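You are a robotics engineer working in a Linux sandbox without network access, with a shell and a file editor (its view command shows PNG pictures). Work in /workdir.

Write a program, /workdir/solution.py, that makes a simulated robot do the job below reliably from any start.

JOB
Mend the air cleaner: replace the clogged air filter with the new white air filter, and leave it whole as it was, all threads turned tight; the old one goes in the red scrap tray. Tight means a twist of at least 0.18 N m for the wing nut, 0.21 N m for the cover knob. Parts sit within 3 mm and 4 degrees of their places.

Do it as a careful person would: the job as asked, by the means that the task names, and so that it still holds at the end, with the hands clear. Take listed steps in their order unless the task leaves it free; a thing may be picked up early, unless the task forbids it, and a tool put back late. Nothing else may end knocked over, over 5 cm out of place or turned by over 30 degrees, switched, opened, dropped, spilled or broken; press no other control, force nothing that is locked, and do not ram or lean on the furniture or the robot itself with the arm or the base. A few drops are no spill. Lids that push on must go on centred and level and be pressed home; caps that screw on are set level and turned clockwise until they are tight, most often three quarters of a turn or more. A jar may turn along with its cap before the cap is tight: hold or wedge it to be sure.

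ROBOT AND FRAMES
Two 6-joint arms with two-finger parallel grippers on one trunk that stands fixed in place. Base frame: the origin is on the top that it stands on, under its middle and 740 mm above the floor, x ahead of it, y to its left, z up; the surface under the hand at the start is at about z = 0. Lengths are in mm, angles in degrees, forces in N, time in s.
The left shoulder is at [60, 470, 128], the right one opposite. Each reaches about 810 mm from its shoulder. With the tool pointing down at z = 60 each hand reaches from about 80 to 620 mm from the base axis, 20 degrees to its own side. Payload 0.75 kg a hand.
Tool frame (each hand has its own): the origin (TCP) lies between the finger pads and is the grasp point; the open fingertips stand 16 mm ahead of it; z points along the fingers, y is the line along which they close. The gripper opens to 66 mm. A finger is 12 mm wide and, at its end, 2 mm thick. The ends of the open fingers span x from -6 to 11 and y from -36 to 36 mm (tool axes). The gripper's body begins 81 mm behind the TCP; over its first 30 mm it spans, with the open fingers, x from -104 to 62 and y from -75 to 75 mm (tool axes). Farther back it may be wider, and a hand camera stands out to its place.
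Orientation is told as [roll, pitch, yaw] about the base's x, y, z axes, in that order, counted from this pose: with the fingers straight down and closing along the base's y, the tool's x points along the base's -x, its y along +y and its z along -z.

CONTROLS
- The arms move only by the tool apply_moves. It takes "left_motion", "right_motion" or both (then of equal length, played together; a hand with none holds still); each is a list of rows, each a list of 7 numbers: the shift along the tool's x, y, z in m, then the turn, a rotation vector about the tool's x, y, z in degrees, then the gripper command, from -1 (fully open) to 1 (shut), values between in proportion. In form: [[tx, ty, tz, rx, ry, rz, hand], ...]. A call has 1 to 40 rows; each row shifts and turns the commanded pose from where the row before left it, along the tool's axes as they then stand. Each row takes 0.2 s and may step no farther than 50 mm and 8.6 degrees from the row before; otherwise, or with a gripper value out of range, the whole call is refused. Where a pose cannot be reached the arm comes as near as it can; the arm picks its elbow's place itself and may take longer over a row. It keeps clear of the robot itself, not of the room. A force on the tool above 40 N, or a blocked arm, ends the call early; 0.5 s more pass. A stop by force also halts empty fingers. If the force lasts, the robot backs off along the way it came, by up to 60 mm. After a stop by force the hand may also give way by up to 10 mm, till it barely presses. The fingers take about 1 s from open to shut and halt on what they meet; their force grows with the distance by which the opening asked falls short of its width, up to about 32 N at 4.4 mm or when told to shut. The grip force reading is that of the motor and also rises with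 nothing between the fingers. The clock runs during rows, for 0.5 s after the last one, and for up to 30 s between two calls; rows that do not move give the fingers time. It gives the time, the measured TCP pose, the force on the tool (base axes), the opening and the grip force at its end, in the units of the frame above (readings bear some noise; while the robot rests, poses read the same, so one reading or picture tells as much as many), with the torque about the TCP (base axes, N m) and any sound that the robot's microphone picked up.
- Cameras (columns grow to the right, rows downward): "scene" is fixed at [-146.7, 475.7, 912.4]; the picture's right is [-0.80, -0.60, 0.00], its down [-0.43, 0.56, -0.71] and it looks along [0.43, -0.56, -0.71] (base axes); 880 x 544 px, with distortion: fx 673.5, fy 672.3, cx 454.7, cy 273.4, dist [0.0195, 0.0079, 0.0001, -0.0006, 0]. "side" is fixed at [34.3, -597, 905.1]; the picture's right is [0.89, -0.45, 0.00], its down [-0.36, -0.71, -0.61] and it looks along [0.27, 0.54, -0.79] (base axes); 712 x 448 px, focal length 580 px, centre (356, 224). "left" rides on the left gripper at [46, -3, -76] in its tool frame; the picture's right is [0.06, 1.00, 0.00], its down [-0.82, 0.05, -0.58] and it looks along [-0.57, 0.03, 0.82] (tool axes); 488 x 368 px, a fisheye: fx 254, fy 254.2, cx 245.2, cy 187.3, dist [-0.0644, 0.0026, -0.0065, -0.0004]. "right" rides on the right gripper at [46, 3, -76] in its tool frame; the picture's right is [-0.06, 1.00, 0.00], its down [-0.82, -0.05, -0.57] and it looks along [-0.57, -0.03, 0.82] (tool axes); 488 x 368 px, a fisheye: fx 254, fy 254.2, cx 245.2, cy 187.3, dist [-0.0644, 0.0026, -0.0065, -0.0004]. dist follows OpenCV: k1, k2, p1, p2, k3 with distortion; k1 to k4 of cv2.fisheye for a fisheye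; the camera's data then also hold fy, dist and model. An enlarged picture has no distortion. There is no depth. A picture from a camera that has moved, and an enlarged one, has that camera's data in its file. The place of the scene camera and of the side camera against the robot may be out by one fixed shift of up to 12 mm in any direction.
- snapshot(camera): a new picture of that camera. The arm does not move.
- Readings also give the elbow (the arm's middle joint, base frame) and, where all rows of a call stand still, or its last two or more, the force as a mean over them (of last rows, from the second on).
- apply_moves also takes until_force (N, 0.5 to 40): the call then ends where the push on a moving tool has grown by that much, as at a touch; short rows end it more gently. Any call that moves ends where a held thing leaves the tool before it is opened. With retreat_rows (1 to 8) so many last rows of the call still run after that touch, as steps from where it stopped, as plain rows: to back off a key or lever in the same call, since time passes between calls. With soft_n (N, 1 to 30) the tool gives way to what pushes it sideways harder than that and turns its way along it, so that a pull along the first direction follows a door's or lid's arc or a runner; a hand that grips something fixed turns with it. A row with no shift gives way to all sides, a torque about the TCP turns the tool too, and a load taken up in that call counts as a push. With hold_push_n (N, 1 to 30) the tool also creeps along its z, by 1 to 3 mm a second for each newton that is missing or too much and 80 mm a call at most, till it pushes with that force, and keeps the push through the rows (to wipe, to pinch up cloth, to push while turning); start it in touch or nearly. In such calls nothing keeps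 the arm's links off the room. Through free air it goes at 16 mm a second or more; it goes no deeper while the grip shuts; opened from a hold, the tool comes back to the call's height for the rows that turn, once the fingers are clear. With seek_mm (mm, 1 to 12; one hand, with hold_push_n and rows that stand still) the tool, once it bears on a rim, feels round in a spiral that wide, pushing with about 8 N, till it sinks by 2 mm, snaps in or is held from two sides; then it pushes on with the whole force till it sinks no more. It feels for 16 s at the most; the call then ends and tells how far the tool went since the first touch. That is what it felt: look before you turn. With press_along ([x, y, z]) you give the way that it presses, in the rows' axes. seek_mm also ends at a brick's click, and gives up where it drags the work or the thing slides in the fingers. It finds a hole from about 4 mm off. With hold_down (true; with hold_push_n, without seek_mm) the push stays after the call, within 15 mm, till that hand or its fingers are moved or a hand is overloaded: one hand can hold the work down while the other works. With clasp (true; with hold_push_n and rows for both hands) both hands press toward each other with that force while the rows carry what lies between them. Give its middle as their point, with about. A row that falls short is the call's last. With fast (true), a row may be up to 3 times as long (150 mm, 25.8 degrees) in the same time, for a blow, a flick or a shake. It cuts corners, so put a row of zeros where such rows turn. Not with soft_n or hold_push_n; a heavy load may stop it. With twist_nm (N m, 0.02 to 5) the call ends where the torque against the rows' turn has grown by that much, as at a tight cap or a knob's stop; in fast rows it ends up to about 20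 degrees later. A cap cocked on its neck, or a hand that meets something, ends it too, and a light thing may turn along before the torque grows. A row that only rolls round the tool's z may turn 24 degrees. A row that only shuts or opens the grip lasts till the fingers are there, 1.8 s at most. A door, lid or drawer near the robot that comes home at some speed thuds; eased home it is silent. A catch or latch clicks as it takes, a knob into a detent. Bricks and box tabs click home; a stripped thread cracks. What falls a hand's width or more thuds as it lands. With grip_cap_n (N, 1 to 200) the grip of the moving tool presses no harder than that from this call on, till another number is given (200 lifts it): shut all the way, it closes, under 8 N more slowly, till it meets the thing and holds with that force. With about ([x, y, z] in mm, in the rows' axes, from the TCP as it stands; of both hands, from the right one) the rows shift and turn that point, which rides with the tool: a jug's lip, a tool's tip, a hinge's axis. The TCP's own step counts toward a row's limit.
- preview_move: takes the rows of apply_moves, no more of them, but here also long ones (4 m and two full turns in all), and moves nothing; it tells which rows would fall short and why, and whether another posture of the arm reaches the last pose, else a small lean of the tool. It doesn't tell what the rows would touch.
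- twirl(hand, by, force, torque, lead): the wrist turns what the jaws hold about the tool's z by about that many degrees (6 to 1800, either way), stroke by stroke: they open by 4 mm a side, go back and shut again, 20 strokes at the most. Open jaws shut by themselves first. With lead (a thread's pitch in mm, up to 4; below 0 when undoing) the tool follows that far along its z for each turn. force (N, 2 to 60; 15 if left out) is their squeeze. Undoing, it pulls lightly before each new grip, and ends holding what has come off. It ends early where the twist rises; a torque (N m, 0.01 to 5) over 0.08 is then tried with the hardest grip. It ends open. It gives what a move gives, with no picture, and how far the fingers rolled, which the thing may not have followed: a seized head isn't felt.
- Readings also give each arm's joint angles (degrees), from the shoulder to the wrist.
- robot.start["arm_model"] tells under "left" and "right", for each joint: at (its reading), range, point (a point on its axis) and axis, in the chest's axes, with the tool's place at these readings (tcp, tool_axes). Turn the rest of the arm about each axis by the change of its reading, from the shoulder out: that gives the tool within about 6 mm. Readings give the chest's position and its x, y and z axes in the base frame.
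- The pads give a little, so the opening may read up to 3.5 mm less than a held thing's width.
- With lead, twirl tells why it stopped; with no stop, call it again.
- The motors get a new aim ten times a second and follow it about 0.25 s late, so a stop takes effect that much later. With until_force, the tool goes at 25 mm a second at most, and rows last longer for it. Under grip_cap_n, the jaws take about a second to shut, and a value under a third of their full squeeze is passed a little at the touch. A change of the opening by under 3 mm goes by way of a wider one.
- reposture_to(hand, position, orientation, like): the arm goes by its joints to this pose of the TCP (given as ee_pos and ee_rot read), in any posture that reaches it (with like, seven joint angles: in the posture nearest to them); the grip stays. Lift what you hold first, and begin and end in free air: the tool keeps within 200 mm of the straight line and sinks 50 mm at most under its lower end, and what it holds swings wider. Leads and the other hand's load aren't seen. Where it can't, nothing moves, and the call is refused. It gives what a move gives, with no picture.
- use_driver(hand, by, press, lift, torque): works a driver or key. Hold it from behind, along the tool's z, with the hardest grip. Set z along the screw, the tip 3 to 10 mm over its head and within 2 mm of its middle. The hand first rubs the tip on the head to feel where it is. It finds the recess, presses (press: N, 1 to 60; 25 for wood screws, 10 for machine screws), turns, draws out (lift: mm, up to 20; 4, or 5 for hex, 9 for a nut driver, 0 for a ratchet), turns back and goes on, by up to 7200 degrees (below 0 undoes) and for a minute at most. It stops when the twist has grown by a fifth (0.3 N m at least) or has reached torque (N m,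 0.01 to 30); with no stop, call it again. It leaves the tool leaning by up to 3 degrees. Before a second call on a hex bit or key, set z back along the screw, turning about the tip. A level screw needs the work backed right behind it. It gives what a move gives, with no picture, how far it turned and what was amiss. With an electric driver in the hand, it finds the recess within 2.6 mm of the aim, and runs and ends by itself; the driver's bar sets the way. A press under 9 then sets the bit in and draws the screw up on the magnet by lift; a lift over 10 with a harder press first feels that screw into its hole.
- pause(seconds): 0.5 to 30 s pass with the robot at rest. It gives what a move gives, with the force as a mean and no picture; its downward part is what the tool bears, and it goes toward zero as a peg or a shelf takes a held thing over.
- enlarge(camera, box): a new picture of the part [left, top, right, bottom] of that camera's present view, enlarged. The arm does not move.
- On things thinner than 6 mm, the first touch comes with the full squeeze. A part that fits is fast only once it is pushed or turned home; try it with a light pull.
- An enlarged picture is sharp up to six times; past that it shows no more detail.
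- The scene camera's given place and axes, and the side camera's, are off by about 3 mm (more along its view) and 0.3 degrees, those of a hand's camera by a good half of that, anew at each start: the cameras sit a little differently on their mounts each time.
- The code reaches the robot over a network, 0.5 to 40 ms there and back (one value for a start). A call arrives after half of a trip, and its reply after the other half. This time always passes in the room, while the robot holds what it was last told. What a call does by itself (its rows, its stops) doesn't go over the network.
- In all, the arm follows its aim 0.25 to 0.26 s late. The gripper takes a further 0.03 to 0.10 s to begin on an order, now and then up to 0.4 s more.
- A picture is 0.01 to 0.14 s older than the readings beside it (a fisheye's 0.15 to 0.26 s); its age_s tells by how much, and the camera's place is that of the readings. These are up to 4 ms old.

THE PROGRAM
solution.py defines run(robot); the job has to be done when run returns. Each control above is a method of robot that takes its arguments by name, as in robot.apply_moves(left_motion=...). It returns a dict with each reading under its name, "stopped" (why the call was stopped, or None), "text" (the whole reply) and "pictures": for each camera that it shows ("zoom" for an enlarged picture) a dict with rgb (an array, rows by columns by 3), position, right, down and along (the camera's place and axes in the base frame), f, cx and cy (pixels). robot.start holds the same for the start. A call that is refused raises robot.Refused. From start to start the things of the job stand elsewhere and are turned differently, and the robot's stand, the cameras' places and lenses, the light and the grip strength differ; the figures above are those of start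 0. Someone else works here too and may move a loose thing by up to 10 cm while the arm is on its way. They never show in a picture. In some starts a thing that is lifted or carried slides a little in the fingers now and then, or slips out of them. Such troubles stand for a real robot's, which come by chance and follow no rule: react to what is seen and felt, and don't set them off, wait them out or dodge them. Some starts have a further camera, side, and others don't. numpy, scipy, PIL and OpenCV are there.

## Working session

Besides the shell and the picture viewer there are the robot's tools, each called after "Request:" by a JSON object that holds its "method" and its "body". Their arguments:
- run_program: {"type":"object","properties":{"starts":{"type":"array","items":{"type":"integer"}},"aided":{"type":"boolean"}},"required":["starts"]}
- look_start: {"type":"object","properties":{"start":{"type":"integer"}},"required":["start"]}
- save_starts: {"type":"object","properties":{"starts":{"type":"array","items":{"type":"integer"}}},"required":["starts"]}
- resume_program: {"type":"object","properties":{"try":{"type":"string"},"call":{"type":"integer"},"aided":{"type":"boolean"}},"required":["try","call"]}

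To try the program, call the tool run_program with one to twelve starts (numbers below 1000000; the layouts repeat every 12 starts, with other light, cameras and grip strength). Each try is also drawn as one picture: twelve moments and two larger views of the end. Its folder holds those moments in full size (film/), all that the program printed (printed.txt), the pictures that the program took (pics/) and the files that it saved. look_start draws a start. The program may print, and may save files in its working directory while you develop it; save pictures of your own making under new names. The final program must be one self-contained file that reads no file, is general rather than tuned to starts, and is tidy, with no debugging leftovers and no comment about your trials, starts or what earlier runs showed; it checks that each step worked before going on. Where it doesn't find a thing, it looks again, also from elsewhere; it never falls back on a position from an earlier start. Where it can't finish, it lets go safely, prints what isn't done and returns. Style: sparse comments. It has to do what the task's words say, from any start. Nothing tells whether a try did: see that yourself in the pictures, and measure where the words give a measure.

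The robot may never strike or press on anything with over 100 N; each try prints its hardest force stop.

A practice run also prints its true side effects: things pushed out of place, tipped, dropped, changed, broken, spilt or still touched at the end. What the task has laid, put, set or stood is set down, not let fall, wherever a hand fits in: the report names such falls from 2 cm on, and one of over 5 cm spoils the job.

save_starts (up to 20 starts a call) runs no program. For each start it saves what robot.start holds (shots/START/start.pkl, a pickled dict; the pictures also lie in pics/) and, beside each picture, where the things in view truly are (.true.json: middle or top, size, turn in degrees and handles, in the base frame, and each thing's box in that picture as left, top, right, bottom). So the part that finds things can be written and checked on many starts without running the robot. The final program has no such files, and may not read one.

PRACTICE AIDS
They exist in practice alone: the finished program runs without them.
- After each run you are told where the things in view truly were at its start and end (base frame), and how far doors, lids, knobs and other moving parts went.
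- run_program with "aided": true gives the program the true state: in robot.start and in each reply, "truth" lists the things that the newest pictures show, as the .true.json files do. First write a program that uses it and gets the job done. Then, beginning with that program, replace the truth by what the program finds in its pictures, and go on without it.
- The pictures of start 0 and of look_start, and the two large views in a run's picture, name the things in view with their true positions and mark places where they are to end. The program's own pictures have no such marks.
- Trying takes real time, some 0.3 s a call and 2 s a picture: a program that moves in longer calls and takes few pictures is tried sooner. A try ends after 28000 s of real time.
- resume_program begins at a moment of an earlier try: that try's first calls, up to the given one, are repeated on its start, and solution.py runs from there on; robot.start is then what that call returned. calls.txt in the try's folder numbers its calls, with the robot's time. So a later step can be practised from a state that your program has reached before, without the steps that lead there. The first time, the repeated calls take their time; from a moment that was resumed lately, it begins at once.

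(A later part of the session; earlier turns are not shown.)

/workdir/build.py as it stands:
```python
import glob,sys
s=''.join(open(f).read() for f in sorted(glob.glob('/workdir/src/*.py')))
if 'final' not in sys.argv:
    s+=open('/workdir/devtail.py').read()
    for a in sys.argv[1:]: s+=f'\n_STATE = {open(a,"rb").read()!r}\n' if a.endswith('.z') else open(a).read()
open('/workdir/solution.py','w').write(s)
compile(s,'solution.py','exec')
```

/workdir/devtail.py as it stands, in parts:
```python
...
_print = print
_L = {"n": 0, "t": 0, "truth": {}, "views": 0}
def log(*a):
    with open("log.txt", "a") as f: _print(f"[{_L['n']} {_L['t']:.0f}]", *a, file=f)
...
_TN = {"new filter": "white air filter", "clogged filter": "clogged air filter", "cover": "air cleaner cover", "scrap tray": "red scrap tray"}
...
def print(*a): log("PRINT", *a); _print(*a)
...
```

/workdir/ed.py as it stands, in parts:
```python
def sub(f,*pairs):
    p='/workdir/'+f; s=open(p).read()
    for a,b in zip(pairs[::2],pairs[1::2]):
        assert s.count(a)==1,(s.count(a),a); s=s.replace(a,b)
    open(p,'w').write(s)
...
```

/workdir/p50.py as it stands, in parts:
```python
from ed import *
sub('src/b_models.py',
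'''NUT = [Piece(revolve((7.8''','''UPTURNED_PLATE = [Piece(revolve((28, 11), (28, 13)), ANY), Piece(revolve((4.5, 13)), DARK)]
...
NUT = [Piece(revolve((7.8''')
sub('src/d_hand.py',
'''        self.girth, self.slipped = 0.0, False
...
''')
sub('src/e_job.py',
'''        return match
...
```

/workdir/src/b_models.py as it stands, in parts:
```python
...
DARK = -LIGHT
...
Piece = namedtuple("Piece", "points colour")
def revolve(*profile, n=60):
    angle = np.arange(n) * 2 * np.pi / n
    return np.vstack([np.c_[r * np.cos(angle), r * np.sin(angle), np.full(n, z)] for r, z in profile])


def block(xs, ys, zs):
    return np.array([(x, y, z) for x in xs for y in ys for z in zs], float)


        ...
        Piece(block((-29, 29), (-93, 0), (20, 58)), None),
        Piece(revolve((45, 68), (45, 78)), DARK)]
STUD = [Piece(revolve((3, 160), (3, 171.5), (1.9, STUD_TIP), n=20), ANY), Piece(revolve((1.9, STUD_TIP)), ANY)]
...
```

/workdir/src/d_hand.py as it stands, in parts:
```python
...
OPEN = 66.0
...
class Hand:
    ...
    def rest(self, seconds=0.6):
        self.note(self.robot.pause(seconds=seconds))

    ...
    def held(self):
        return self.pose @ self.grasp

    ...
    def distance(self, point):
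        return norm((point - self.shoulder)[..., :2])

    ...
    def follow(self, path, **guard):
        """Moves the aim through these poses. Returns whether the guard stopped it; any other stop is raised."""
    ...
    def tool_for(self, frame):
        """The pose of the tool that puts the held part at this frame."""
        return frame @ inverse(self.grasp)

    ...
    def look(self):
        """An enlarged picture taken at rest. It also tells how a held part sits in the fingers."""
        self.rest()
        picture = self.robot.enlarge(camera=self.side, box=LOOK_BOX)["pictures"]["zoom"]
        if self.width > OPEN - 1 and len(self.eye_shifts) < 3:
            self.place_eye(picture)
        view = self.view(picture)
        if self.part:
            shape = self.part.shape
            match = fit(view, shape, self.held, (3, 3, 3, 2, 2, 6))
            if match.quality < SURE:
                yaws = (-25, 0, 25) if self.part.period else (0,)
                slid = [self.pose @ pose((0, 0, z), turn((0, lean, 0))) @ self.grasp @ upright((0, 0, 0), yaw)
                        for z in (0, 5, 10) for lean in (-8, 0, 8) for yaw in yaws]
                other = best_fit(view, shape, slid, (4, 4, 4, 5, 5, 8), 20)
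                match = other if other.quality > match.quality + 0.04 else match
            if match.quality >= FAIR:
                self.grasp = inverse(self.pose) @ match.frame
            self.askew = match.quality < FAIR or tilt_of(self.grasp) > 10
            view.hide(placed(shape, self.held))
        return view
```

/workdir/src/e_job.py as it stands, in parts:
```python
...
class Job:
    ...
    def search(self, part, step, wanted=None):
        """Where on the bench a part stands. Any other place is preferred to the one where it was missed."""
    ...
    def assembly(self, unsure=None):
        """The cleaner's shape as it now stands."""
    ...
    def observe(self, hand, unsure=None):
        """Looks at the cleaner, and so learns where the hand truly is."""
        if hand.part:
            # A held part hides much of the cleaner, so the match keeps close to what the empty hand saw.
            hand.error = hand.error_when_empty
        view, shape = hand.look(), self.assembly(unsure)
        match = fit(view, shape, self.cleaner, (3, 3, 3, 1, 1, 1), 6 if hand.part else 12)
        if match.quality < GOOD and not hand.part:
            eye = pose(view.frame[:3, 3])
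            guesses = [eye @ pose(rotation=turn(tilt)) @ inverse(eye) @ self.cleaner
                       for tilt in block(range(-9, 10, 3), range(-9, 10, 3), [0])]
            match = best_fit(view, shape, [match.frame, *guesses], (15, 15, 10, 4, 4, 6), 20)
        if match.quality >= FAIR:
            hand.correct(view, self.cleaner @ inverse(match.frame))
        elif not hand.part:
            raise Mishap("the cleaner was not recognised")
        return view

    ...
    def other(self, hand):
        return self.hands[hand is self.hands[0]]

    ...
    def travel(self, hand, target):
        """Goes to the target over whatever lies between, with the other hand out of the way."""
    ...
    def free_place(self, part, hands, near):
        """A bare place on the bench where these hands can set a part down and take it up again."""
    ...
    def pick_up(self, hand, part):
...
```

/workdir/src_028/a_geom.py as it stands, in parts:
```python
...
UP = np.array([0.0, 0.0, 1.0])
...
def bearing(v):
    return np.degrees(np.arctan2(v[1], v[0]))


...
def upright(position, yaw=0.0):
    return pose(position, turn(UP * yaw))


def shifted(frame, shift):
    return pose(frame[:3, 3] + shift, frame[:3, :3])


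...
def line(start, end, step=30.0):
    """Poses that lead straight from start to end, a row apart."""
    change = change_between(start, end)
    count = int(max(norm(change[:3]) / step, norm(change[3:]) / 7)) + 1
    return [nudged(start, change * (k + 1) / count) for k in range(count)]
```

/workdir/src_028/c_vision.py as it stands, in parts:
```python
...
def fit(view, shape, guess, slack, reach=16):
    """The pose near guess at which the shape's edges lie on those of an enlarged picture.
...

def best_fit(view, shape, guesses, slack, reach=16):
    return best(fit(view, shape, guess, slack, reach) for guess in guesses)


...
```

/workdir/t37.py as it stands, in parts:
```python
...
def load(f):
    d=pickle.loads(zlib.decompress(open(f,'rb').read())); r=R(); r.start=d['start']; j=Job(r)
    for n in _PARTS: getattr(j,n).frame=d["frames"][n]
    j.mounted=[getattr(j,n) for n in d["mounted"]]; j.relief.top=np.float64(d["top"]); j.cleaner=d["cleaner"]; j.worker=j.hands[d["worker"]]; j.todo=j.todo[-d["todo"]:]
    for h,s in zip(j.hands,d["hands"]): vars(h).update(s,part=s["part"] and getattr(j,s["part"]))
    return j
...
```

```bash
cd /workdir; cp -r src src_031; python3 - <<'E'
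from ed import *
sub('src/b_models.py', '''        Piece(revolve((45, 68), (45, 78)), DARK)]''', '''        Piece(revolve((45, 68), (45, 78)), DARK), Piece(revolve((42, 78)), DARK)]''')
sub('src/e_job.py', '''        view, shape = hand.look(), self.assembly(unsure)
        match = fit(view, shape, self.cleaner, (3, 3, 3, 1, 1, 1), 6 if hand.part else 12)
''', '''        view, shape, slack = hand.look(), self.assembly(unsure), (3, 3, 3, 1, 1, 1)
        match = fit(view, shape, self.cleaner, slack, 6 if hand.part else 12)
        if match.quality < 0.88:
            guesses = [shifted(self.cleaner, offset) for offset in block((-5, 0, 5), (-5, 0, 5), [0])]
            match = prefer(match, best_fit(view, shape, guesses, slack, 12))
''')
sub('src/c_vision.py', '''def best_fit(''', '''def prefer(match, other):
    """The first match, unless the other is clearly better."""
    return other if other.quality > match.quality + 0.04 else match


def best_fit(''')
sub('src/d_hand.py', '''                other = best_fit(view, shape, slid, (4, 4, 4, 5, 5, 8), 20)
                match = other if other.quality > match.quality + 0.04 else match
''', '''                match = prefer(match, best_fit(view, shape, slid, (4, 4, 4, 5, 5, 8), 20))
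''')
E
W=220 ./lg.sh 031_start157 722 742; grep -l "slipped" runs/*/log.txt | while read f; do n=$(grep -n "PRINT.*slipped" $f | head -1 | cut -d: -f1); echo "$f: $(grep -c 'PRINT.*slipped' $f) $(sed -n "${n}p" $f | cut -c1-70)"; done
```

```text
[722 995] r 1 d[0.6 2.6 -0.0] p[163.0,-79.4,245.7] q6 -17.8 F[1.5,8.5,3.8] T-3 w65.9 
[723 996] r 2 d[-3.2 3.3 49.5] r1 p[160.5,-78.4,196.2] q6 -16.8 F[2.6,7.7,1.8] T1 w65.9 
[725 997] observe: err [13.0 -1.8 1.6 -0.0 1.5 -3.0] q91
[725 997] inspect: wing nut [-0.0 0.1 135.2] tilt [0.1 -0.5] yaw -133.0 q92 
[725 997] PRINT wing nut: 0.3 mm off its seat,tight at 0.3 N m
[725 997] > install cover
[725 997] > fetch right cover
[725 997] > pick_up right cover
[725 997] > sight right cover
[726 998] r 2 d[1.1 -1.6 -63.2] p[161.0,-80.1,256.4] q6 -17.3 F[0.0,1.1,-2.6] T-2 w65.9 
[727 999] r 1 r13 p[160.8,-80.0,259.0] q6 -4.7 F[-0.3,-2.0,-3.8] T3 w65.9 
[728 1001] r 7 d[90.1 -188.6 0.5] r32 p[300.2,-239.3,260.8] q6 -4.5 F[4.4,4.5,3.0] T-4 w65.9 
[729 1002] r 4 d[4.6 3.0 117.7] p[299.1,-238.1,150.4] q6 -3.9 F[0.7,-0.3,2.0] T-3 w65.9 
[731 1003] spot: cover [309.3 -244.3 0.0] tilt [0.1 0.8] yaw -45.3 q95 
[732 1005] r 6 d[2.7 -0.1 34.5] p[295.6,-239.9,114.4] q6 -3.1 F[0.1,0.9,2.3] T2 w65.9 
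[733 1006] r 5 d[-0.6 -2.1 6.1] p[297.4,-240.8,108.3] q6 -2.6 F[-0.5,0.0,2.1] T0 w65.9 
[733 1006] approach: miss [0.3 -0.3 0.0 0.1 -0.0 -0.0] lag [-0.8 -3.2 -3.2 -0.7 -0.1 -0.4]
[734 1008] r 5 d[0.2 0.6 19.9] {'until_force': np.float64(8.0)} p[298.2,-240.4,88.2] q6 -2.6 F[0.4,-0.5,3.7] T-4 w65.9 
[734 1008] feel: False z 89.9
[735 1010] r 1 p[297.9,-240.4,87.6] q6 -2.6 F[0.5,0.8,4.8] T0 w51.1 
[736 1011] r 3 d[-0.2 -0.6 -19.9] p[295.6,-243.1,96.9] q6 -2.7 F[0.9,1.9,-5.2] T-1 w51.1 
[736 1011] > put_on cover
[737 1013] r 8 d[3.0 -6.1 -189.8] p[295.7,-245.8,294.8] q6 -4.1 F[-0.9,-1.3,-1.3] T2 w0.0 STOP8 the held thing left the tool
[737 1013] NOTE heard: thud
[737 1013] PRINT Trying again: the cover slipped
[739 1016] r 1 p[295.7,-245.8,294.9] q6 -4.1 F[0.2,-0.1,0.1] T4 w65.5 
[740 1017] r 3 d[0.3 -0.5 -24.9] p[295.1,-246.3,319.7] q6 -4.1 F[-4.0,-3.7,-5.0] T2 w65.5 
[740 1017] > locate right cover
[740 1017] > sight right cover
[741 1019] r 6 d[5.9 2.7 180.7] p[293.6,-251.3,143.5] q6 -3.6 F[-0.1,-0.4,2.6] T-4 w65.5 
runs/012_start0/log.txt: 0 [2 0]   search: air cleaner [ 263.61 -292.47   -0.  ] tilt [0. 0.] yaw
[2 0] > find new filter
[4 0]   search: new filter [ 373.45 -189.39    0.  ] tilt [0. 0.] yaw 
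[4 0] > find scrap tray
[6 0]   search: scrap tray [271.6  106.18   0.  ] tilt [0. 0.] yaw 0.5
[7 6]       r 6 rows d[ 12.14 175.15  60.12] r-41  p[264.2, -294.0, 27
[8 7]       r 2 rows d[ 0.   0.  37.1] r0  p[265.3, -292.3, 235.1] q6 
[10 8]   look: 
[10 8]   observe: err [  2.96 -15.71   0.72  -0.92  -0.1   -1.65] q0.7
[12 13]       r 1 rows d[ -1.18  -1.07 -10.28] r0  p[265.5, -293.9, 24
[13 14]       r 6 rows d[0. 0. 0.] r-119  p[265.2, -293.2, 243.2] q6 -
[14 15]       r 1 rows d[ -9.72 -13.19  -0.13] r-3  p[259.8, -280.1, 2
[15 16]       r 1 rows d[ 0.07  0.16 11.  ] r0  p[262.2, -277.7, 236.1
[17 17]   look: 
[17 17]   observe: err [  7.12 -15.46   0.96  -0.86   0.24  -1.66] q0.
[19 18]       r 1 rows d[  1.59   0.31 -10.77] r0  p[261.6, -279.1, 24
[20 20]       r 11 rows d[0. 0. 0.] r241  p[261.9, -279.4, 243.0] q6 1
[21 21]       r 1 rows d[ 1.83 -5.34 -0.04] r-1  p[259.4, -276.7, 242.
[22 22]       r 1 rows d[-0.15 -0.08 11.  ] r0  p[258.5, -277.2, 233.1
[24 23]   look: 
[24 23]   observe: err [  5.01 -11.81   0.54  -1.16   0.09  -1.7 ] q0.
[25 23]   calibrate: eye [ 48.67   3.41 -75.78] err [  5.04 -14.34   0
[25 23] > take_off cover knob
[26 24]       r 1 rows d[ -0.71   1.63 -11.22] r0  p[257.2, -279.1, 24
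[27 26]       r 8 rows d[0. 0. 0.] r-169  p[257.5, -278.9, 243.3] q6 -
[28 26]       r 1 rows d[ 0.63 -0.36  0.  ] r0  p[258.8, -278.4, 243.1
[29 27]       r 1 rows d[ 0.34  0.03 20.  ] r-0  p[259.0, -277.6, 224.
[31 28]   look: 
[31 28]   observe: err [  5.22 -12.98   0.14  -1.44  -0.09  -1.74] q0.
[31 28]   inspect: cover knob [ -0.14   1.11 159.94] tilt [ 0.21 -0.84
[31 28] > undo right cover knob
[32 30]       r 8 rows d[0. 0. 0.] r179  p[258.8, -278.1, 223.1] q6 13
[33 32]       r 5 rows d[-1.85 -0.21 22.4 ] r0  p[260.0, -279.4, 203.1
[34 34]       r 5 rows d[-0.24 -1.53  0.24] r0  p[257.9, -279.5, 201.0
[35 35]       r 5 rows d[ 0.05  0.39 -1.79] r-0  p[257.7, -278.4, 203.
[36 36]       r 5 rows d[-1.07  0.69  0.77] r0  p[258.8, -280.2, 203.5
[36 36]   approach: miss [-0.41  0.71 -0.7  -0.26  0.06 -0.18] lag [-0
[37 38]       r 5 rows d[-0.82  0.03 22.69] r0 {'until_force': 8} p[25
[37 38]   lower: False z 183.9
[38 39]       r 1 rows d[0. 0. 0.] r0  p[258.5, -281.2, 182.5] q6 130.
[39 42]       r 13 rows d[-0.  -0.  -0.8] r-289  p[256.0, -279.3, 183.
[40 44]       r 1 rows d[0. 0. 0.] r0  p[256.1, -279.3, 183.2] q6 -157
[42 45]   look: 
[42 45]   observe: err [  4.78 -14.19  -0.04  -0.9    0.04  -1.58] q0.
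[42 45]   inspect: cover knob [ -0.64  -0.06 160.93] tilt [1.82 0.14] 
[43 48]       r 14 rows d[0. 0. 0.] r301  p[258.6, -281.3, 182.5] q6 1
[44 50]       r 5 rows d[ 2.11 -0.39 -0.25] r-0  p[258.6, -279.1, 185.
[45 51]       r 5 rows d[0.84 0.12 3.05] r-0  p[257.9, -278.3, 181.7] 
[46 53]       r 5 rows d[ 0.15  0.98 -0.3 ] r0  p[259.6, -278.5, 182.6
[46 53]   approach: miss [-0.77  0.22 -0.63 -0.08  0.14 -0.17] lag [-0
[47 54]       r 1 rows d[0. 0. 0.] r0  p[258.7, -278.2, 182.0] q6 142.
[48 57]       r 14 rows d[-0.    0.   -0.84] r-301  p[258.4, -278.3, 1
[49 59]       r 1 rows d[0. 0. 0.] r0  p[258.5, -278.3, 182.9] q6 -157
[51 60]   look: 
[51 60]   observe: err [  4.98 -14.2    0.16  -0.93   0.07  -1.55] q0.
[51 60]   inspect: cover knob [ -0.42  -0.2  161.59] tilt [1.27 0.76] 
[52 64]       r 14 rows d[0. 0. 0.] r302  p[259.3, -279.3, 182.1] q6 1
[53 64]       r 1 rows d[0. 0. 0.] r0  p[258.5, -278.8, 182.0] q6 144.
[54 68]       r 14 rows d[-0.    0.   -0.84] r-302  p[258.0, -278.4, 1
[55 69]       r 1 rows d[0. 0. 0.] r0  p[258.1, -278.4, 182.8] q6 -158
[57 70]   look: 
[57 70]   observe: err [  5.04 -14.17   0.09  -0.9    0.13  -1.6 ] q0.
[57 70]   inspect: cover knob [ -0.23  -0.07 162.55] tilt [1.21 0.44] 
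[58 74]       r 14 rows d[0. 0. 0.] r301  p[259.0, -279.6, 182.5] q6 1
[59 75]       r 1 rows d[0. 0. 0.] r0  p[258.3, -279.4, 182.3] q6 142.
[60 78]       r 14 rows d[ 0.   -0.   -0.84] r-301  p[257.5, -278.5, 1
[61 80]       r 1 rows d[0. 0. 0.] r0  p[257.5, -278.5, 183.3] q6 -157
[63 81]   look: 
[63 81]   observe: err [  4.82 -14.27   0.05  -0.98   0.07  -1.58] q0.
[63 81]   inspect: cover knob [ -0.38  -0.13 163.3 ] tilt [1.2  0.47] 
[64 84]       r 14 rows d[0. 0. 0.] r300  p[259.2, -279.8, 183.3] q6 1
[65 86]       r 5 rows d[ 0.2  -0.84  0.86] r-0  p[258.7, -278.3, 184.
[65 86]   approach: miss [ 0.09  0.1   0.06  0.24 -0.25  0.15] lag [-0
[66 87]       r 1 rows d[0. 0. 0.] r0  p[258.5, -278.3, 184.1] q6 142.
[67 90]       r 14 rows d[-0.    0.   -0.83] r-300  p[258.2, -278.2, 1
[68 91]       r 1 rows d[0. 0. 0.] r0  p[258.2, -278.3, 184.8] q6 -157
[70 92]   look: 
[70 92]   observe: err [  5.01 -14.23   0.15  -0.95   0.05  -1.62] q0.
[70 92]   inspect: cover knob [ -0.28  -0.12 164.1 ] tilt [1.23 0.62] 
[71 96]       r 14 rows d[0. 0. 0.] r300  p[258.7, -279.0, 184.5] q6 1
[72 97]       r 1 rows d[0. 0. 0.] r0  p[258.3, -278.9, 184.4] q6 142.
[73 100]       r 14 rows d[ 0.    0.   -0.83] r-300  p[257.7, -278.2, 
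[74 101]       r 1 rows d[0. 0. 0.] r0  p[257.6, -278.6, 185.3] q6 -15
[76 102]   look: 
[76 102]   observe: err [  4.98 -14.45   0.15  -0.91   0.06  -1.54] q0
[76 102]   inspect: cover knob [ -0.36  -0.14 164.9 ] tilt [1.37 0.49]
[77 106]       r 14 rows d[0. 0. 0.] r301  p[258.6, -279.5, 185.2] q6 
[78 107]       r 5 rows d[ 0.24 -0.19  0.13] r-0  p[258.7, -277.6, 186
[78 107]   approach: miss [-0.07 -0.41 -1.05 -0.03 -0.19  0.25] lag [-
[79 108]       r 1 rows d[0. 0. 0.] r0  p[258.9, -277.2, 186.1] q6 143
[80 112]       r 14 rows d[-0.    0.   -0.84] r-301  p[259.4, -277.9, 
[81 113]       r 1 rows d[0. 0. 0.] r0  p[259.1, -278.1, 186.6] q6 -15
[83 114]   look: 
[83 114]   observe: err [  4.98 -14.19   0.22  -0.89   0.08  -1.61] q0
[83 114]   inspect: cover knob [ -0.45  -0.27 165.63] tilt [1.56 0.82]
[84 117]       r 14 rows d[0. 0. 0.] r300  p[258.6, -278.9, 186.7] q6 
[85 118]       r 1 rows d[0. 0. 0.] r0  p[258.6, -278.8, 186.7] q6 141
[86 122]       r 14 rows d[-0.    0.   -0.83] r-300  p[257.8, -278.6, 
[87 122]       r 1 rows d[0. 0. 0.] r0  p[257.9, -278.7, 187.2] q6 -15
[89 124]   look: 
[89 124]   observe: err [  5.09 -14.37   0.04  -0.9    0.06  -1.55] q0
[89 124]   inspect: cover knob [ -0.5   -0.61 165.9 ] tilt [1.64 0.7 ]
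[90 127]       r 14 rows d[0. 0. 0.] r300  p[258.0, -278.8, 187.6] q6 
[91 128]       r 1 rows d[0. 0. 0.] r0  p[258.0, -278.9, 187.6] q6 142
[92 131]       r 14 rows d[ 0.    0.   -0.83] r-300  p[258.0, -278.4, 
[93 132]       r 1 rows d[0. 0. 0.] r0  p[258.1, -278.4, 188.7] q6 -15
[95 133]   look: 
[95 133]   observe: err [  4.92 -14.53  -0.06  -0.89   0.13  -1.54] q0
[95 133]   inspect: cover knob [ -0.21  -0.58 165.99] tilt [1.78 0.9 ]
[96 137]       r 14 rows d[0. 0. 0.] r299  p[258.2, -278.5, 189.1] q6 
[97 138]       r 1 rows d[0. 0. 0.] r0  p[258.2, -278.9, 188.9] q6 141
[98 141]       r 14 rows d[-0.   -0.   -0.83] r-299  p[258.1, -278.4, 
[99 142]       r 1 rows d[0. 0. 0.] r0  p[258.2, -278.5, 190.1] q6 -15
[101 143]   look: 
[101 143]   observe: err [  5.   -14.4    0.07  -0.92   0.09  -1.56] q
[101 143]   inspect: cover knob [ -0.31  -0.64 165.89] tilt [1.82 1.03
[102 147]       r 14 rows d[0. 0. 0.] r300  p[258.2, -278.6, 190.3] q6
[103 148]       r 5 rows d[-0.48 -0.07  3.31] r0  p[258.3, -278.3, 189
[104 150]       r 5 rows d[0.2  0.3  2.17] r0  p[258.9, -277.7, 188.1]
[104 150]   approach: miss [-0.29 -0.37 -1.28 -0.04  0.17 -0.07] lag [
[105 151]       r 1 rows d[0. 0. 0.] r0  p[258.9, -277.7, 188.0] q6 14
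[106 154]       r 14 rows d[-0.    0.   -0.83] r-300  p[259.1, -278.2,
[107 155]       r 2 rows d[  0.09  -0.31 -12.  ] r0  p[257.5, -279.6, 
[109 156]   look: in hand [ 0.73  0.12 22.67] tilt [ 2.03 -0.35] yaw -
[109 156]   observe: err [  5.01 -14.11  -0.08  -0.93   0.08  -1.59] q
[110 157]       r 2 rows d[  0.1   -0.34 -13.49] r0  p[258.2, -278.7, 
[110 157] > park right
[110 157]   free_place: [ 110. -250.    0.]
[110 157] > set_down right 
[111 158]       r 2 rows d[ -0.87  -0.25 -36.66] r-0  p[257.6, -279.6,
[112 160]       r 7 rows d[0. 0. 0.] r160  p[257.5, -280.0, 247.3] q6 
[113 162]       r 7 rows d[ 48.92 148.65   3.08] r-35  p[105.2, -236.2
[114 164]       r 8 rows d[ -2.14  -3.14 183.29] r0  p[106.0, -237.6, 
[116 165]   look: in hand [ 0.87  0.12 22.88] tilt [ 1.85 -0.08] yaw -
[117 167]       r 5 rows d[-0.09 -0.32 22.81] r0  p[106.9, -237.5, 44.
[117 167]   approach: miss [-2.02  0.73  0.06 -0.04  0.35 -0.03] lag [
[118 169]       r 11 rows d[-0.43 -0.62 49.99] r0 {'until_force': 5.0}
[119 170]       r 6 rows d[-0.23 -0.34 27.3 ] r0 {'until_force': 5.0} 
[119 170]   lower: True z 22.1 foot -0.8
[120 171]       r 1 rows d[0. 0. 0.] r0  p[108.2, -238.5, 22.2] q6 1.8
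[121 172]       r 5 rows d[  0.38   0.56 -44.99] r0  p[107.4, -241.9, 
[121 172] > take_off cover
[122 174]       r 5 rows d[   6.7     0.61 -171.45] r-0  p[106.5, -241
[123 175]       r 3 rows d[0. 0. 0.] r-49  p[106.0, -242.6, 234.5] q6 
[124 176]       r 5 rows d[  88.56 -125.11   -2.55] r34  p[253.7, -280
[125 177]       r 2 rows d[ 1.03 -0.45 40.98] r-0  p[257.0, -278.6, 20
[127 178]   look: 
[127 178]   observe: err [  5.08 -14.12   0.36  -1.01   0.01  -1.63] q
[127 178]   inspect: cover [-0.32  0.24 72.27] tilt [ 0.36 -0.48] yaw 
[128 180]       r 5 rows d[ 0.33  0.11 23.16] r-0  p[256.5, -277.8, 17
[129 182]       r 5 rows d[ 0.18 -1.71 -2.83] r0  p[258.3, -278.2, 180
[129 182]   approach: miss [-0.08  0.1   1.11  0.01 -0.22 -0.07] lag [
[130 183]       r 4 rows d[ 0.4  -0.25 18.88] r0 {'until_force': 8} p[
[130 183]   lower: False z 163.1
[131 185]       r 1 rows d[0. 0. 0.] r0  p[258.9, -279.0, 162.1] q6 -4
[132 188]       r 12 rows d[  -2.44    1.52 -114.19] r0  p[257.6, -278
[132 188] > park right
[132 188]   free_place: [ 410. -330.    0.]
[132 188] > set_down right 
[133 188]       r 1 rows d[  0.08   1.02 -23.5 ] r-0  p[256.8, -279.7,
[134 189]       r 2 rows d[0. 0. 0.] r41  p[256.9, -279.5, 295.9] q6 -
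[135 191]       r 7 rows d[ -85.95 -124.26   -3.53] r20  p[403.9, -317
[136 193]       r 7 rows d[ -1.08  -3.46 164.77] r-0  p[406.2, -315.6,
[138 194]   look: in hand [ 0.19  0.25 90.19] tilt [-0.27 -0.7 ] yaw -
[139 196]       r 5 rows d[-0.68 -0.65 22.96] r1  p[406.7, -315.7, 113
[139 196]   approach: miss [-1.46 -0.21 -2.06  0.18  0.12  0.08] lag [
[140 198]       r 11 rows d[-0.54 -1.37 49.98] r0 {'until_force': 5.0}
[141 199]       r 6 rows d[-0.29 -0.73 26.39] r0 {'until_force': 5.0} 
[141 199]   lower: True z 90.5 foot 0.3
[142 200]       r 1 rows d[0. 0. 0.] r0  p[404.6, -316.4, 90.2] q6 -5.
[143 201]       r 5 rows d[  0.47   1.18 -42.98] r0  p[404.1, -316.9, 
[143 201] > take_off wing nut
[144 202]       r 4 rows d[   5.12    3.34 -106.51] r-0  p[403.6, -316
[145 204]       r 2 rows d[0. 0. 0.] r-42  p[403.6, -316.8, 233.8] q6 
[146 205]       r 5 rows d[ -9.82 149.4    5.55] r-20  p[258.9, -278.7
[147 206]       r 2 rows d[ 1.18 -0.56 47.98] r-0  p[257.6, -279.6, 19
[149 207]   look: 
[149 207]   observe: err [  5.14 -14.19   0.34  -1.07   0.02  -1.59] q
[149 207]   inspect: wing nut [  0.16   0.55 133.7 ] tilt [-0.72  0.89
[149 207] > undo right wing nut
[150 209]       r 4 rows d[0. 0. 0.] r90  p[257.5, -279.7, 193.3] q6 4
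[151 210]       r 5 rows d[-0.22 -0.55 24.28] r-0  p[257.7, -278.8, 17
[152 212]       r 5 rows d[-0.7   0.56 -2.64] r-0  p[258.0, -277.9, 17
[153 213]       r 5 rows d[-0.42 -0.33 -1.86] r-0  p[258.6, -278.3, 17
[153 213]   approach: miss [-0.13  0.02 -0.34 -0.03 -0.13  0.  ] lag [
[154 214]       r 4 rows d[-0.1  -0.51 19.34] r0 {'until_force': 8} p[
[154 214]   lower: False z 157.3
[155 215]       r 1 rows d[0. 0. 0.] r0  p[258.4, -278.3, 156.1] q6 41
[156 218]       r 9 rows d[ 0.    0.   -0.69] r-200  p[258.9, -278.0, 
[157 218]       r 1 rows d[0. 0. 0.] r0  p[258.4, -278.8, 155.8] q6 -1
[159 220]   look: 
[159 220]   observe: err [  4.9  -14.34   0.62  -0.88   0.02  -1.53] q
[159 220]   inspect: wing nut [ -0.01  -0.05 135.43] tilt [-0.24  0.2 
[160 222]       r 8 rows d[0. 0. 0.] r182  p[259.1, -279.8, 155.6] q6 
[161 224]       r 5 rows d[-0.15  0.23 -0.73] r-0  p[259.2, -278.7, 15
[162 225]       r 5 rows d[0.2  0.71 1.71] r0  p[258.5, -277.6, 157.0]
[162 225]   approach: miss [ 0.21 -0.52 -1.19 -0.1   0.07 -0.03] lag [
[163 226]       r 1 rows d[0. 0. 0.] r0  p[258.7, -277.9, 156.1] q6 23
[164 228]       r 8 rows d[-0.    0.   -0.63] r-182  p[258.3, -278.0, 
[165 230]       r 1 rows d[0. 0. 0.] r0  p[258.4, -278.1, 156.6] q6 -1
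[167 232]   look: 
[167 232]   observe: err [  4.88 -14.47   0.48  -0.94   0.04  -1.54] q
[167 232]   inspect: wing nut [ -0.27  -0.09 135.87] tilt [0.11 0.19] 
[168 234]       r 8 rows d[0. 0. 0.] r180  p[258.7, -278.3, 156.4] q6 
[169 236]       r 1 rows d[0. 0. 0.] r0  p[258.5, -278.0, 156.4] q6 22
[170 238]       r 8 rows d[-0.    0.   -0.63] r-180  p[258.7, -278.0, 
[171 239]       r 1 rows d[0. 0. 0.] r0  p[258.7, -278.0, 156.9] q6 -1
[173 240]   look: 
[173 240]   observe: err [  4.76 -14.44   0.47  -0.91  -0.03  -1.55] q
[173 240]   inspect: wing nut [ -0.12  -0.11 136.53] tilt [-0.49  0.32
[174 243]       r 8 rows d[0. 0. 0.] r180  p[258.3, -278.5, 155.9] q6 
[175 244]       r 1 rows d[0. 0. 0.] r0  p[258.1, -278.2, 156.0] q6 21
[176 246]       r 8 rows d[-0.   -0.   -0.62] r-180  p[258.7, -278.0, 
[177 247]       r 1 rows d[0. 0. 0.] r0  p[258.7, -278.0, 156.4] q6 -1
[179 248]   look: 
[179 248]   observe: err [  5.   -14.39   0.49  -0.91  -0.02  -1.49] q
[179 248]   inspect: wing nut [ -0.22  -0.05 137.02] tilt [-0.07 -0.03
[180 250]       r 8 rows d[0. 0. 0.] r181  p[258.2, -278.7, 156.3] q6 
[181 251]       r 1 rows d[0. 0. 0.] r0  p[257.8, -278.3, 156.3] q6 22
[182 253]       r 8 rows d[ 0.    0.   -0.63] r-181  p[259.0, -278.0, 
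[183 254]       r 1 rows d[0. 0. 0.] r0  p[258.8, -278.2, 157.0] q6 -1
[185 255]   look: 
[185 255]   observe: err [  4.93 -14.26   0.23  -0.92   0.03  -1.53] q
[185 255]   inspect: wing nut [ -0.19  -0.02 137.72] tilt [ 0.13 -0.2 
[186 258]       r 8 rows d[0. 0. 0.] r180  p[258.4, -278.8, 156.7] q6 
[187 259]       r 1 rows d[0. 0. 0.] r0  p[257.7, -278.6, 157.0] q6 21
[188 261]       r 8 rows d[-0.   -0.   -0.62] r-180  p[259.6, -277.8, 
[189 262]       r 1 rows d[0. 0. 0.] r0  p[259.7, -277.8, 157.2] q6 -1
[191 263]   look: 
[191 263]   observe: err [  4.62 -14.32   0.53  -0.86   0.06  -1.48] q
[191 263]   inspect: wing nut [ -0.34  -0.08 138.25] tilt [ 0.27 -0.07
[192 266]       r 8 rows d[0. 0. 0.] r180  p[258.7, -278.4, 157.2] q6 
[193 267]       r 1 rows d[0. 0. 0.] r0  p[258.0, -278.5, 157.3] q6 22
[194 269]       r 8 rows d[ 0.   -0.   -0.63] r-180  p[259.2, -278.0, 
[195 270]       r 1 rows d[0. 0. 0.] r0  p[258.9, -278.2, 157.7] q6 -1
[197 271]   look: 
[197 271]   observe: err [  4.88 -14.24   0.48  -0.91   0.05  -1.52] q
[197 271]   inspect: wing nut [ -0.33  -0.12 138.82] tilt [0.06 0.14] 
[198 273]       r 8 rows d[0. 0. 0.] r179  p[258.5, -278.8, 157.9] q6 
[199 274]       r 1 rows d[0. 0. 0.] r0  p[257.6, -278.4, 157.7] q6 20
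[200 276]       r 8 rows d[ 0.   -0.   -0.62] r-179  p[259.6, -277.7, 
[201 278]       r 1 rows d[0. 0. 0.] r0  p[259.7, -277.7, 158.3] q6 -1
[203 279]   look: 
[203 279]   observe: err [  4.77 -14.38   0.34  -0.88   0.01  -1.5 ] q
[203 279]   inspect: wing nut [ -0.39  -0.08 139.37] tilt [ 0.12 -0.18
[204 281]       r 8 rows d[0. 0. 0.] r180  p[258.4, -279.2, 158.4] q6 
[205 282]       r 1 rows d[0. 0. 0.] r0  p[257.8, -278.3, 158.5] q6 22
[206 284]       r 8 rows d[-0.    0.   -0.63] r-180  p[259.5, -277.8, 
[207 286]       r 1 rows d[0. 0. 0.] r0  p[259.6, -277.8, 159.1] q6 -1
[209 287]   look: 
[209 287]   observe: err [  4.8  -14.37   0.1   -0.91  -0.03  -1.51] q
[209 287]   inspect: wing nut [ -0.27  -0.16 140.12] tilt [-0.1   0.39
[210 289]       r 8 rows d[0. 0. 0.] r179  p[257.9, -279.8, 158.9] q6 
[211 291]       r 5 rows d[-0.13 -0.5   0.97] r0  p[258.7, -278.0, 160
[211 291]   approach: miss [ 0.11 -0.1   0.33  0.37  0.02  0.08] lag [
[212 292]       r 1 rows d[0. 0. 0.] r0  p[258.7, -278.1, 160.7] q6 21
[213 294]       r 8 rows d[-0.    0.   -0.62] r-179  p[258.8, -278.1, 
[214 295]       r 1 rows d[0. 0. 0.] r0  p[258.8, -278.2, 161.0] q6 -1
[216 296]   look: 
[216 296]   observe: err [  4.65 -14.36   0.43  -0.88   0.02  -1.53] q
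[216 296]   inspect: wing nut [ -0.28  -0.07 140.81] tilt [ 0.03 -0.09
[217 298]       r 8 rows d[0. 0. 0.] r180  p[258.9, -279.3, 160.7] q6 
[218 300]       r 1 rows d[0. 0. 0.] r0  p[258.0, -278.2, 161.0] q6 22
[219 302]       r 8 rows d[ 0.    0.   -0.62] r-180  p[259.2, -277.8, 
[220 303]       r 1 rows d[0. 0. 0.] r0  p[259.1, -277.9, 161.1] q6 -1
[222 304]   look: 
[222 304]   observe: err [  4.74 -14.44   0.49  -0.91   0.07  -1.53] q
[222 304]   inspect: wing nut [ -0.27  -0.12 141.29] tilt [-0.33  0.06
[223 306]       r 8 rows d[0. 0. 0.] r179  p[258.6, -279.3, 161.2] q6 
[224 307]       r 1 rows d[0. 0. 0.] r0  p[257.4, -278.5, 161.1] q6 21
[225 309]       r 8 rows d[ 0.    0.   -0.62] r-179  p[259.8, -278.0, 
[226 310]       r 1 rows d[0. 0. 0.] r0  p[259.6, -278.2, 161.7] q6 -1
[228 312]   look: 
[228 312]   observe: err [  4.52 -14.39   0.35  -0.94   0.02  -1.54] q
[228 312]   inspect: wing nut [ -0.55  -0.36 141.97] tilt [ 0.12 -0.02
[229 314]       r 8 rows d[0. 0. 0.] r179  p[259.0, -279.0, 161.7] q6 
[230 315]       r 1 rows d[0. 0. 0.] r0  p[258.1, -278.7, 161.7] q6 21
[231 317]       r 8 rows d[ 0.   -0.   -0.62] r-179  p[259.1, -277.8, 
[232 318]       r 1 rows d[0. 0. 0.] r0  p[258.8, -278.2, 162.0] q6 -1
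[234 319]   look: 
[234 319]   observe: err [  4.68 -14.41   0.31  -0.85   0.01  -1.52] q
[234 319]   inspect: wing nut [ -0.53  -0.19 141.89] tilt [ 0.03 -0.13
[235 322]       r 8 rows d[0. 0. 0.] r179  p[258.7, -278.7, 162.0] q6 
[236 323]       r 1 rows d[0. 0. 0.] r0  p[258.2, -278.8, 162.1] q6 20
[237 325]       r 8 rows d[-0.   -0.   -0.62] r-179  p[258.8, -278.0, 
[238 326]       r 1 rows d[0. 0. 0.] r0  p[258.7, -278.2, 162.6] q6 -1
[240 328]   look: 
[240 328]   observe: err [  4.89 -14.34   0.28  -0.91   0.01  -1.59] q
[240 328]   inspect: wing nut [ -0.48  -0.24 142.01] tilt [0.13 0.32] 
[241 330]       r 8 rows d[0. 0. 0.] r179  p[258.8, -278.7, 162.5] q6 
[242 331]       r 1 rows d[0. 0. 0.] r0  p[257.9, -278.6, 162.7] q6 21
[243 333]       r 8 rows d[ 0.    0.   -0.62] r-179  p[259.3, -277.8, 
[244 334]       r 1 rows d[0. 0. 0.] r0  p[258.9, -278.2, 163.3] q6 -1
[246 335]   look: 
[246 335]   observe: err [  4.76 -14.44   0.33  -0.91   0.02  -1.57] q
[246 335]   inspect: wing nut [ -0.36  -0.3  142.07] tilt [0.03 0.18] 
[247 337]       r 8 rows d[0. 0. 0.] r179  p[258.6, -279.2, 163.3] q6 
[248 338]       r 1 rows d[0. 0. 0.] r0  p[258.0, -278.4, 163.5] q6 21
[249 340]       r 8 rows d[-0.    0.   -0.62] r-180  p[259.0, -278.0, 
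[250 341]       r 1 rows d[0. 0. 0.] r0  p[258.7, -278.4, 164.8] q6 -1
[252 342]   look: 
[252 342]   observe: err [  4.76 -14.28   0.17  -0.84  -0.01  -1.49] q
[252 342]   inspect: wing nut [ -0.44  -0.33 141.89] tilt [-0.18  0.33
[253 344]       r 8 rows d[0. 0. 0.] r179  p[258.9, -278.5, 164.5] q6 
[254 346]       r 1 rows d[0. 0. 0.] r0  p[258.3, -278.4, 164.7] q6 21
[255 348]       r 8 rows d[ 0.    0.   -0.62] r-179  p[258.5, -278.1, 
[256 348]       r 1 rows d[0. 0. 0.] r0  p[257.9, -278.9, 165.0] q6 -1
[258 350]   look: 
[258 350]   observe: err [  4.84 -14.32   0.29  -0.86  -0.02  -1.51] q
[258 350]   inspect: wing nut [ -0.47  -0.24 141.94] tilt [-0.04  0.25
[259 352]       r 8 rows d[0. 0. 0.] r180  p[258.8, -279.4, 164.9] q6 
[260 354]       r 5 rows d[ 0.02 -0.2   3.  ] r0  p[259.5, -278.5, 163
[261 355]       r 5 rows d[0.54 0.57 1.26] r0  p[257.2, -277.2, 163.0]
[262 356]       r 5 rows d[-1.06 -1.5   0.31] r-0  p[258.6, -278.6, 16
[262 356]   approach: miss [0.17 0.45 0.05 0.01 0.02 0.14] lag [-0.24 
[263 358]       r 1 rows d[0. 0. 0.] r0  p[258.5, -278.5, 162.6] q6 21
[264 360]       r 8 rows d[ 0.    0.   -0.62] r-180  p[258.6, -278.5, 
[265 361]       r 1 rows d[0. 0. 0.] r0  p[258.7, -278.5, 162.5] q6 -1
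[267 362]   look: 
[267 362]   observe: err [  4.92 -14.37   0.46  -0.93   0.03  -1.5 ] q
[267 362]   inspect: wing nut [ -0.11  -0.47 142.04] tilt [-0.21  0.1 
[268 365]       r 8 rows d[0. 0. 0.] r179  p[259.0, -279.3, 162.1] q6 
[269 366]       r 1 rows d[0. 0. 0.] r0  p[258.0, -278.3, 162.4] q6 21
[270 368]       r 8 rows d[-0.    0.   -0.62] r-179  p[258.9, -278.3, 
[271 369]       r 1 rows d[0. 0. 0.] r0  p[258.6, -278.6, 162.5] q6 -1
[273 370]   look: 
[273 370]   observe: err [  4.79 -14.33   0.35  -0.94   0.05  -1.52] q
[273 370]   inspect: wing nut [ -0.46  -0.38 142.  ] tilt [ 0.12 -0.06
[274 372]       r 8 rows d[0. 0. 0.] r179  p[259.1, -279.6, 162.5] q6 
[275 373]       r 1 rows d[0. 0. 0.] r0  p[258.3, -278.5, 162.7] q6 21
[276 375]       r 8 rows d[ 0.    0.   -0.62] r-179  p[258.8, -278.3, 
[277 376]       r 1 rows d[0. 0. 0.] r0  p[259.3, -279.3, 162.9] q6 -1
[279 377]   look: 
[279 377]   observe: err [  4.64 -14.45   0.45  -0.89   0.06  -1.52] q
[279 377]   inspect: wing nut [ -0.54  -0.36 141.9 ] tilt [0.16 0.03] 
[280 379]       r 8 rows d[0. 0. 0.] r179  p[259.6, -280.0, 163.2] q6 
[281 381]       r 5 rows d[-0.54  0.39  2.04] r-0  p[260.3, -278.6, 16
[282 382]       r 5 rows d[0.96 1.01 2.17] r0  p[258.9, -277.9, 162.2]
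[282 382]   approach: miss [ 0.07 -0.12  0.25 -0.16  0.17 -0.12] lag [
[283 383]       r 1 rows d[0. 0. 0.] r0  p[258.8, -277.9, 161.9] q6 21
[284 386]       r 8 rows d[-0.   -0.   -0.62] r-179  p[258.2, -278.0, 
[285 386]       r 1 rows d[0. 0. 0.] r0  p[258.2, -278.1, 161.9] q6 -1
[287 388]   look: 
[287 388]   observe: err [  4.78 -14.29   0.25  -0.93   0.03  -1.5 ] q
[287 388]   inspect: wing nut [ -0.21   0.29 141.86] tilt [-0.28 -0.05
[288 390]       r 8 rows d[0. 0. 0.] r180  p[258.1, -278.5, 161.5] q6 
[289 391]       r 1 rows d[0. 0. 0.] r0  p[258.1, -278.5, 161.6] q6 22
[290 393]       r 8 rows d[ 0.   -0.   -0.63] r-181  p[259.1, -278.0, 
[291 394]       r 2 rows d[  0.02  -0.3  -12.  ] r0  p[258.1, -279.2, 
[293 395]   look: in hand [ 1.27 -0.86 19.54] tilt [-1.67  2.98] yaw -
[293 395]   observe: err [  4.59 -14.3    0.28  -0.91   0.05  -1.58] q
[294 396]       r 2 rows d[-0.02  0.3  12.  ] r0  p[258.8, -278.5, 163
[295 397]       r 1 rows d[0. 0. 0.] r0  p[258.8, -278.4, 163.2] q6 -1
[297 398]   look: 
[297 398]   observe: err [  4.86 -14.28   0.52  -0.95   0.07  -1.49] q
[297 398]   inspect: wing nut [ -0.23  -0.19 141.86] tilt [-0.65  0.55
[298 400]       r 8 rows d[0. 0. 0.] r178  p[259.0, -278.6, 162.7] q6 
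[299 401]       r 1 rows d[0. 0. 0.] r0  p[258.6, -278.2, 162.7] q6 19
[300 404]       r 8 rows d[-0.   -0.   -0.62] r-178  p[259.9, -277.7, 
[300 404] Traceback (most recent call last):
  File "solution.py", line 1045, in run
    (experiment if "experiment" in globals() else _run)(Proxy(robot))
    ~~~~~~~~~~~~~~~~~~~~~~~~~~~~~~~~~~~~~~~~~~~~~~~~~~~^^^^^^^^^^^^^^
  File "solution.py", line 981, in run
    Job(robot).mend()
    ~~~~~~~~~~~~~~~^^
  File "solution.py", line 957, in mend
    self.take_off(part)
    ~~~~~~~~~~~~~^^^^^^
  File "solution.py", line 1016, in g
    r = f(self, *a, **k)
  File "solution.py", line 884, in take_off
    self.undo(hand, part)
    ~~~~~~~~~^^^^^^^^^^^^
  File "solution.py", line 1016, in g
    r = f(self, *a, **k)
  File "solution.py", line 894, in undo
    hand.roll(angle, rise=-angle / 360 * part.pitch)
    ~~~~~~~~~^^^^^^^^^^^^^^^^^^^^^^^^^^^^^^^^^^^^^^^
  File "solution.py", line 490, in roll
    return self.follow([self.aim @ np.linalg.matrix_power(step, k + 1)
           ~~~~~~~~~~~^^^^^^^^^^^^^^^^^^^^^^^^^^^^^^^^^^^^^^^^^^^^^^^^
  File "solution.py", line 474, in follow
    raise Lost(f"the {self.part.name} slipped out")
<run_path>.Lost: the wing nut slipped out
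runs/017_start7/log.txt: 1 [130 183] PRINT Trying again: the cover slipped
runs/019_start108/log.txt: 1 [311 436] PRINT Trying again: the filter plate slipped
runs/020_start120/log.txt: 1 [458 635] PRINT Trying again: the filter plate slipped
runs/020_start127/log.txt: 1 [468 659] PRINT Trying again: the filter plate slipped
runs/020_start129/log.txt: 1 [300 402] PRINT Trying again: the filter plate slipped
runs/022_start111/log.txt: 1 [683 975] PRINT Trying again: the new filter slipped
runs/022_start129/log.txt: 1 [449 612] PRINT Trying again: the filter plate slipped
runs/025_start136/log.txt: 1 [288 396] PRINT Trying again: the filter plate slipped
runs/028_start145/log.txt: 2 [337 473] PRINT Trying again: the filter plate slipped
runs/028_start148/log.txt: 1 [317 441] PRINT Trying again: the filter plate slipped
runs/028_start151/log.txt: 1 [630 862] PRINT Trying again: the wing nut slipped
runs/031_start157/log.txt: 1 [737 1013] PRINT Trying again: the cover slipped
runs/031_start162/log.txt: 1 [344 486] PRINT Trying again: the filter plate slipped
```

```bash
cd /workdir; cat > x12.py <<'E'
def experiment(robot):
    j = Job(robot); h = j.worker
    for part in (j.new, j.cover, j.knob, j.nut, j.plate):
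        for height in (200, 110, 170):
            try:
                j.pick_up(h, part)
                spot = j.free_place(part, [h], np.array([330., -250, 0]))
                j.travel(h, h.tool_for(upright(spot + UP * (height - 40), bearing(h.held[:3, 0]))))
                h.part = None; h.opening = OPEN
                h.follow(line(h.aim, shifted(h.aim, (10, 5, 60)), 20))
                h.rest(3); robot.snapshot(camera="scene")
                t = _L["truth"][_TN.get(part.name, part.name)]
                _print(part.name, height, spot[:2], "->", t["centre"], t["tilt"])
                part.frame = upright([*t["centre"][:2], 0], t["yaw"])
                if t["tilt"] > 5 or h.distance(part.frame[:3, 3]) > 560: break
            except (Mishap, Failure) as m:
                _print(part.name, m); h.part = None; break
E
python3 build.py runs/031_start158/states/0401.z x12.py; python3 - <<'E'
import pickle
d=pickle.load(open('/workdir/shots/0/start.pkl','rb'))
print(d['arm_model']['right']['range'])
E
```

```text
[[-175.0, 175.0], [-104.0, 70.0], [0.0, 0.0], [2.0, 178.0], [-175.0, 175.0], [-105.0, 126.0], [-175.0, 175.0]]
```

Request:
{"method": "resume_program", "body": {"try": "031_start158", "call": 401, "aided": true}}

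```text
start 158: the program ran to its end; ended at 708 s after 112 calls; force stops 0; side effects: none; picture: runs/033_start158/film.png
truly, at the start (base frame, mm): white air filter middle [200.0, -84.0, 25.0], turned 0.0 degrees; air cleaner cover middle [10.0, -130.0, 116.0], turned -90.0 degrees; cover knob middle [10.0, -130.0, 170.0], turned -90.0 degrees; red scrap tray top [30.0, 250.0, 4.0], turned -90.0 degrees; leaflet middle [380.0, 286.0, 133.0], turned -80.0 degrees; beige paver middle [270.0, -380.0, 12.0], turned -82.0 degrees
truly, at the end (base frame, mm): white air filter middle [380.0, -366.0, 25.0], turned -3.0 degrees; filter plate middle [260.0, -236.0, 7.0], turned -104.0 degrees; air cleaner cover middle [191.0, 20.0, 40.0], turned -155.0 degrees; wing nut middle [213.0, -320.0, 6.0], turned 97.0 degrees; cover knob middle [322.0, -273.0, 11.0], turned 3.0 degrees; clogged air filter middle [32.0, 247.0, 29.0], turned 122.0 degrees; red scrap tray top [30.0, 250.0, 4.0], turned -90.0 degrees; beige paver middle [270.0, -380.0, 12.0], turned -82.0 degrees; leaflet middle [380.0, 286.0, 133.0], turned -80.0 degrees
new filter 200 [ 390. -340.] -> [381.0, -365.0, 25.0] 0
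new filter the fingers did not get round the new filter
cover 200 [ 340. -240.] -> [191.0, 20.0, 40.0] 90
cover knob 200 [ 330. -250.] -> [322.0, -273.0, 11.0] 180
wing nut 200 [ 260. -220.] -> [213.0, -320.0, 6.0] 122
filter plate 200 [ 240. -230.] -> [260.0, -236.0, 7.0] 180
calls 513 t 708.5 cpu 2
```

```bash
cd /workdir; cat > t45.py <<'E'
import re,os,numpy as np
H={'new filter':44,'clogged filter':44,'filter plate':19.5,'wing nut':21,'cover':90,'cover knob':22}
for run in sorted(os.listdir('runs')):
    if run[:3] not in ('019','020','022','025','028','031'): continue
    part=None; ev=[]; last=None
    for l in open(f'runs/{run}/log.txt'):
        m=re.search(r'> (take_off|put_on|pick_up (?:left|right)) (.*)',l)
        if m: part=m.group(2).strip(); last=None; step=m.group(1)[:4]
        m=re.search(r'^\[(\d+).*look: in hand \[\s*(\S+)\s+(\S+)\s+([-\d.]+)\s*\] tilt \[\s*(\S+)\s+([-\d.]+)',l)
        if m and part in H:
            z=float(m.group(4))-H[part]
            if z-(last or 0)>3: ev.append(f"{part}/{step}@{m.group(1)} +{z:.0f}")
            last=z
        m=re.search(r'^\[(\d+).*PRINT.*the (.*) slipped',l)
        if m: ev.append(f"OUT {m.group(2)}/{step}@{m.group(1)}")
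    if ev: print(run,'; '.join(ev))
E
python3 t45.py
```

```text
019_start108 OUT filter plate/take@311
019_start109 filter plate/put_@576 +4
019_start114 clogged filter/take@371 +3; cover/put_@700 +4
019_start115 filter plate/take@420 +3
019_start116 filter plate/put_@497 +4
019_start118 filter plate/take@350 +4
019_start119 clogged filter/pick@382 +7
020_start120 OUT filter plate/put_@458
020_start127 OUT filter plate/put_@468
020_start129 OUT filter plate/take@300
020_start130 filter plate/take@327 +4
020_start131 clogged filter/pick@367 +10
022_start111 new filter/put_@444 +10; new filter/put_@503 +13; new filter/put_@510 +16; new filter/put_@526 +16; new filter/put_@598 +16; new filter/put_@648 +16; OUT new filter/put_@683; cover knob/put_@990 +5; cover knob/put_@996 +8
022_start129 OUT filter plate/put_@449; cover knob/put_@719 +3
025_start133 clogged filter/pick@389 +3
025_start135 filter plate/take@317 +4; cover knob/put_@709 +4
025_start136 OUT filter plate/take@288
025_start141 cover knob/put_@754 +3
025_start142 clogged filter/take@358 +6
028_start145 OUT filter plate/take@337; OUT new filter/put_@475
028_start148 OUT filter plate/take@317
028_start151 OUT wing nut/put_@630
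028_start152 clogged filter/take@353 +6
031_start157 OUT cover/put_@737
031_start160 filter plate/take@307 +3
031_start162 OUT filter plate/take@344
031_start165 clogged filter/take@339 +8
031_start166 filter plate/take@337 +5
```

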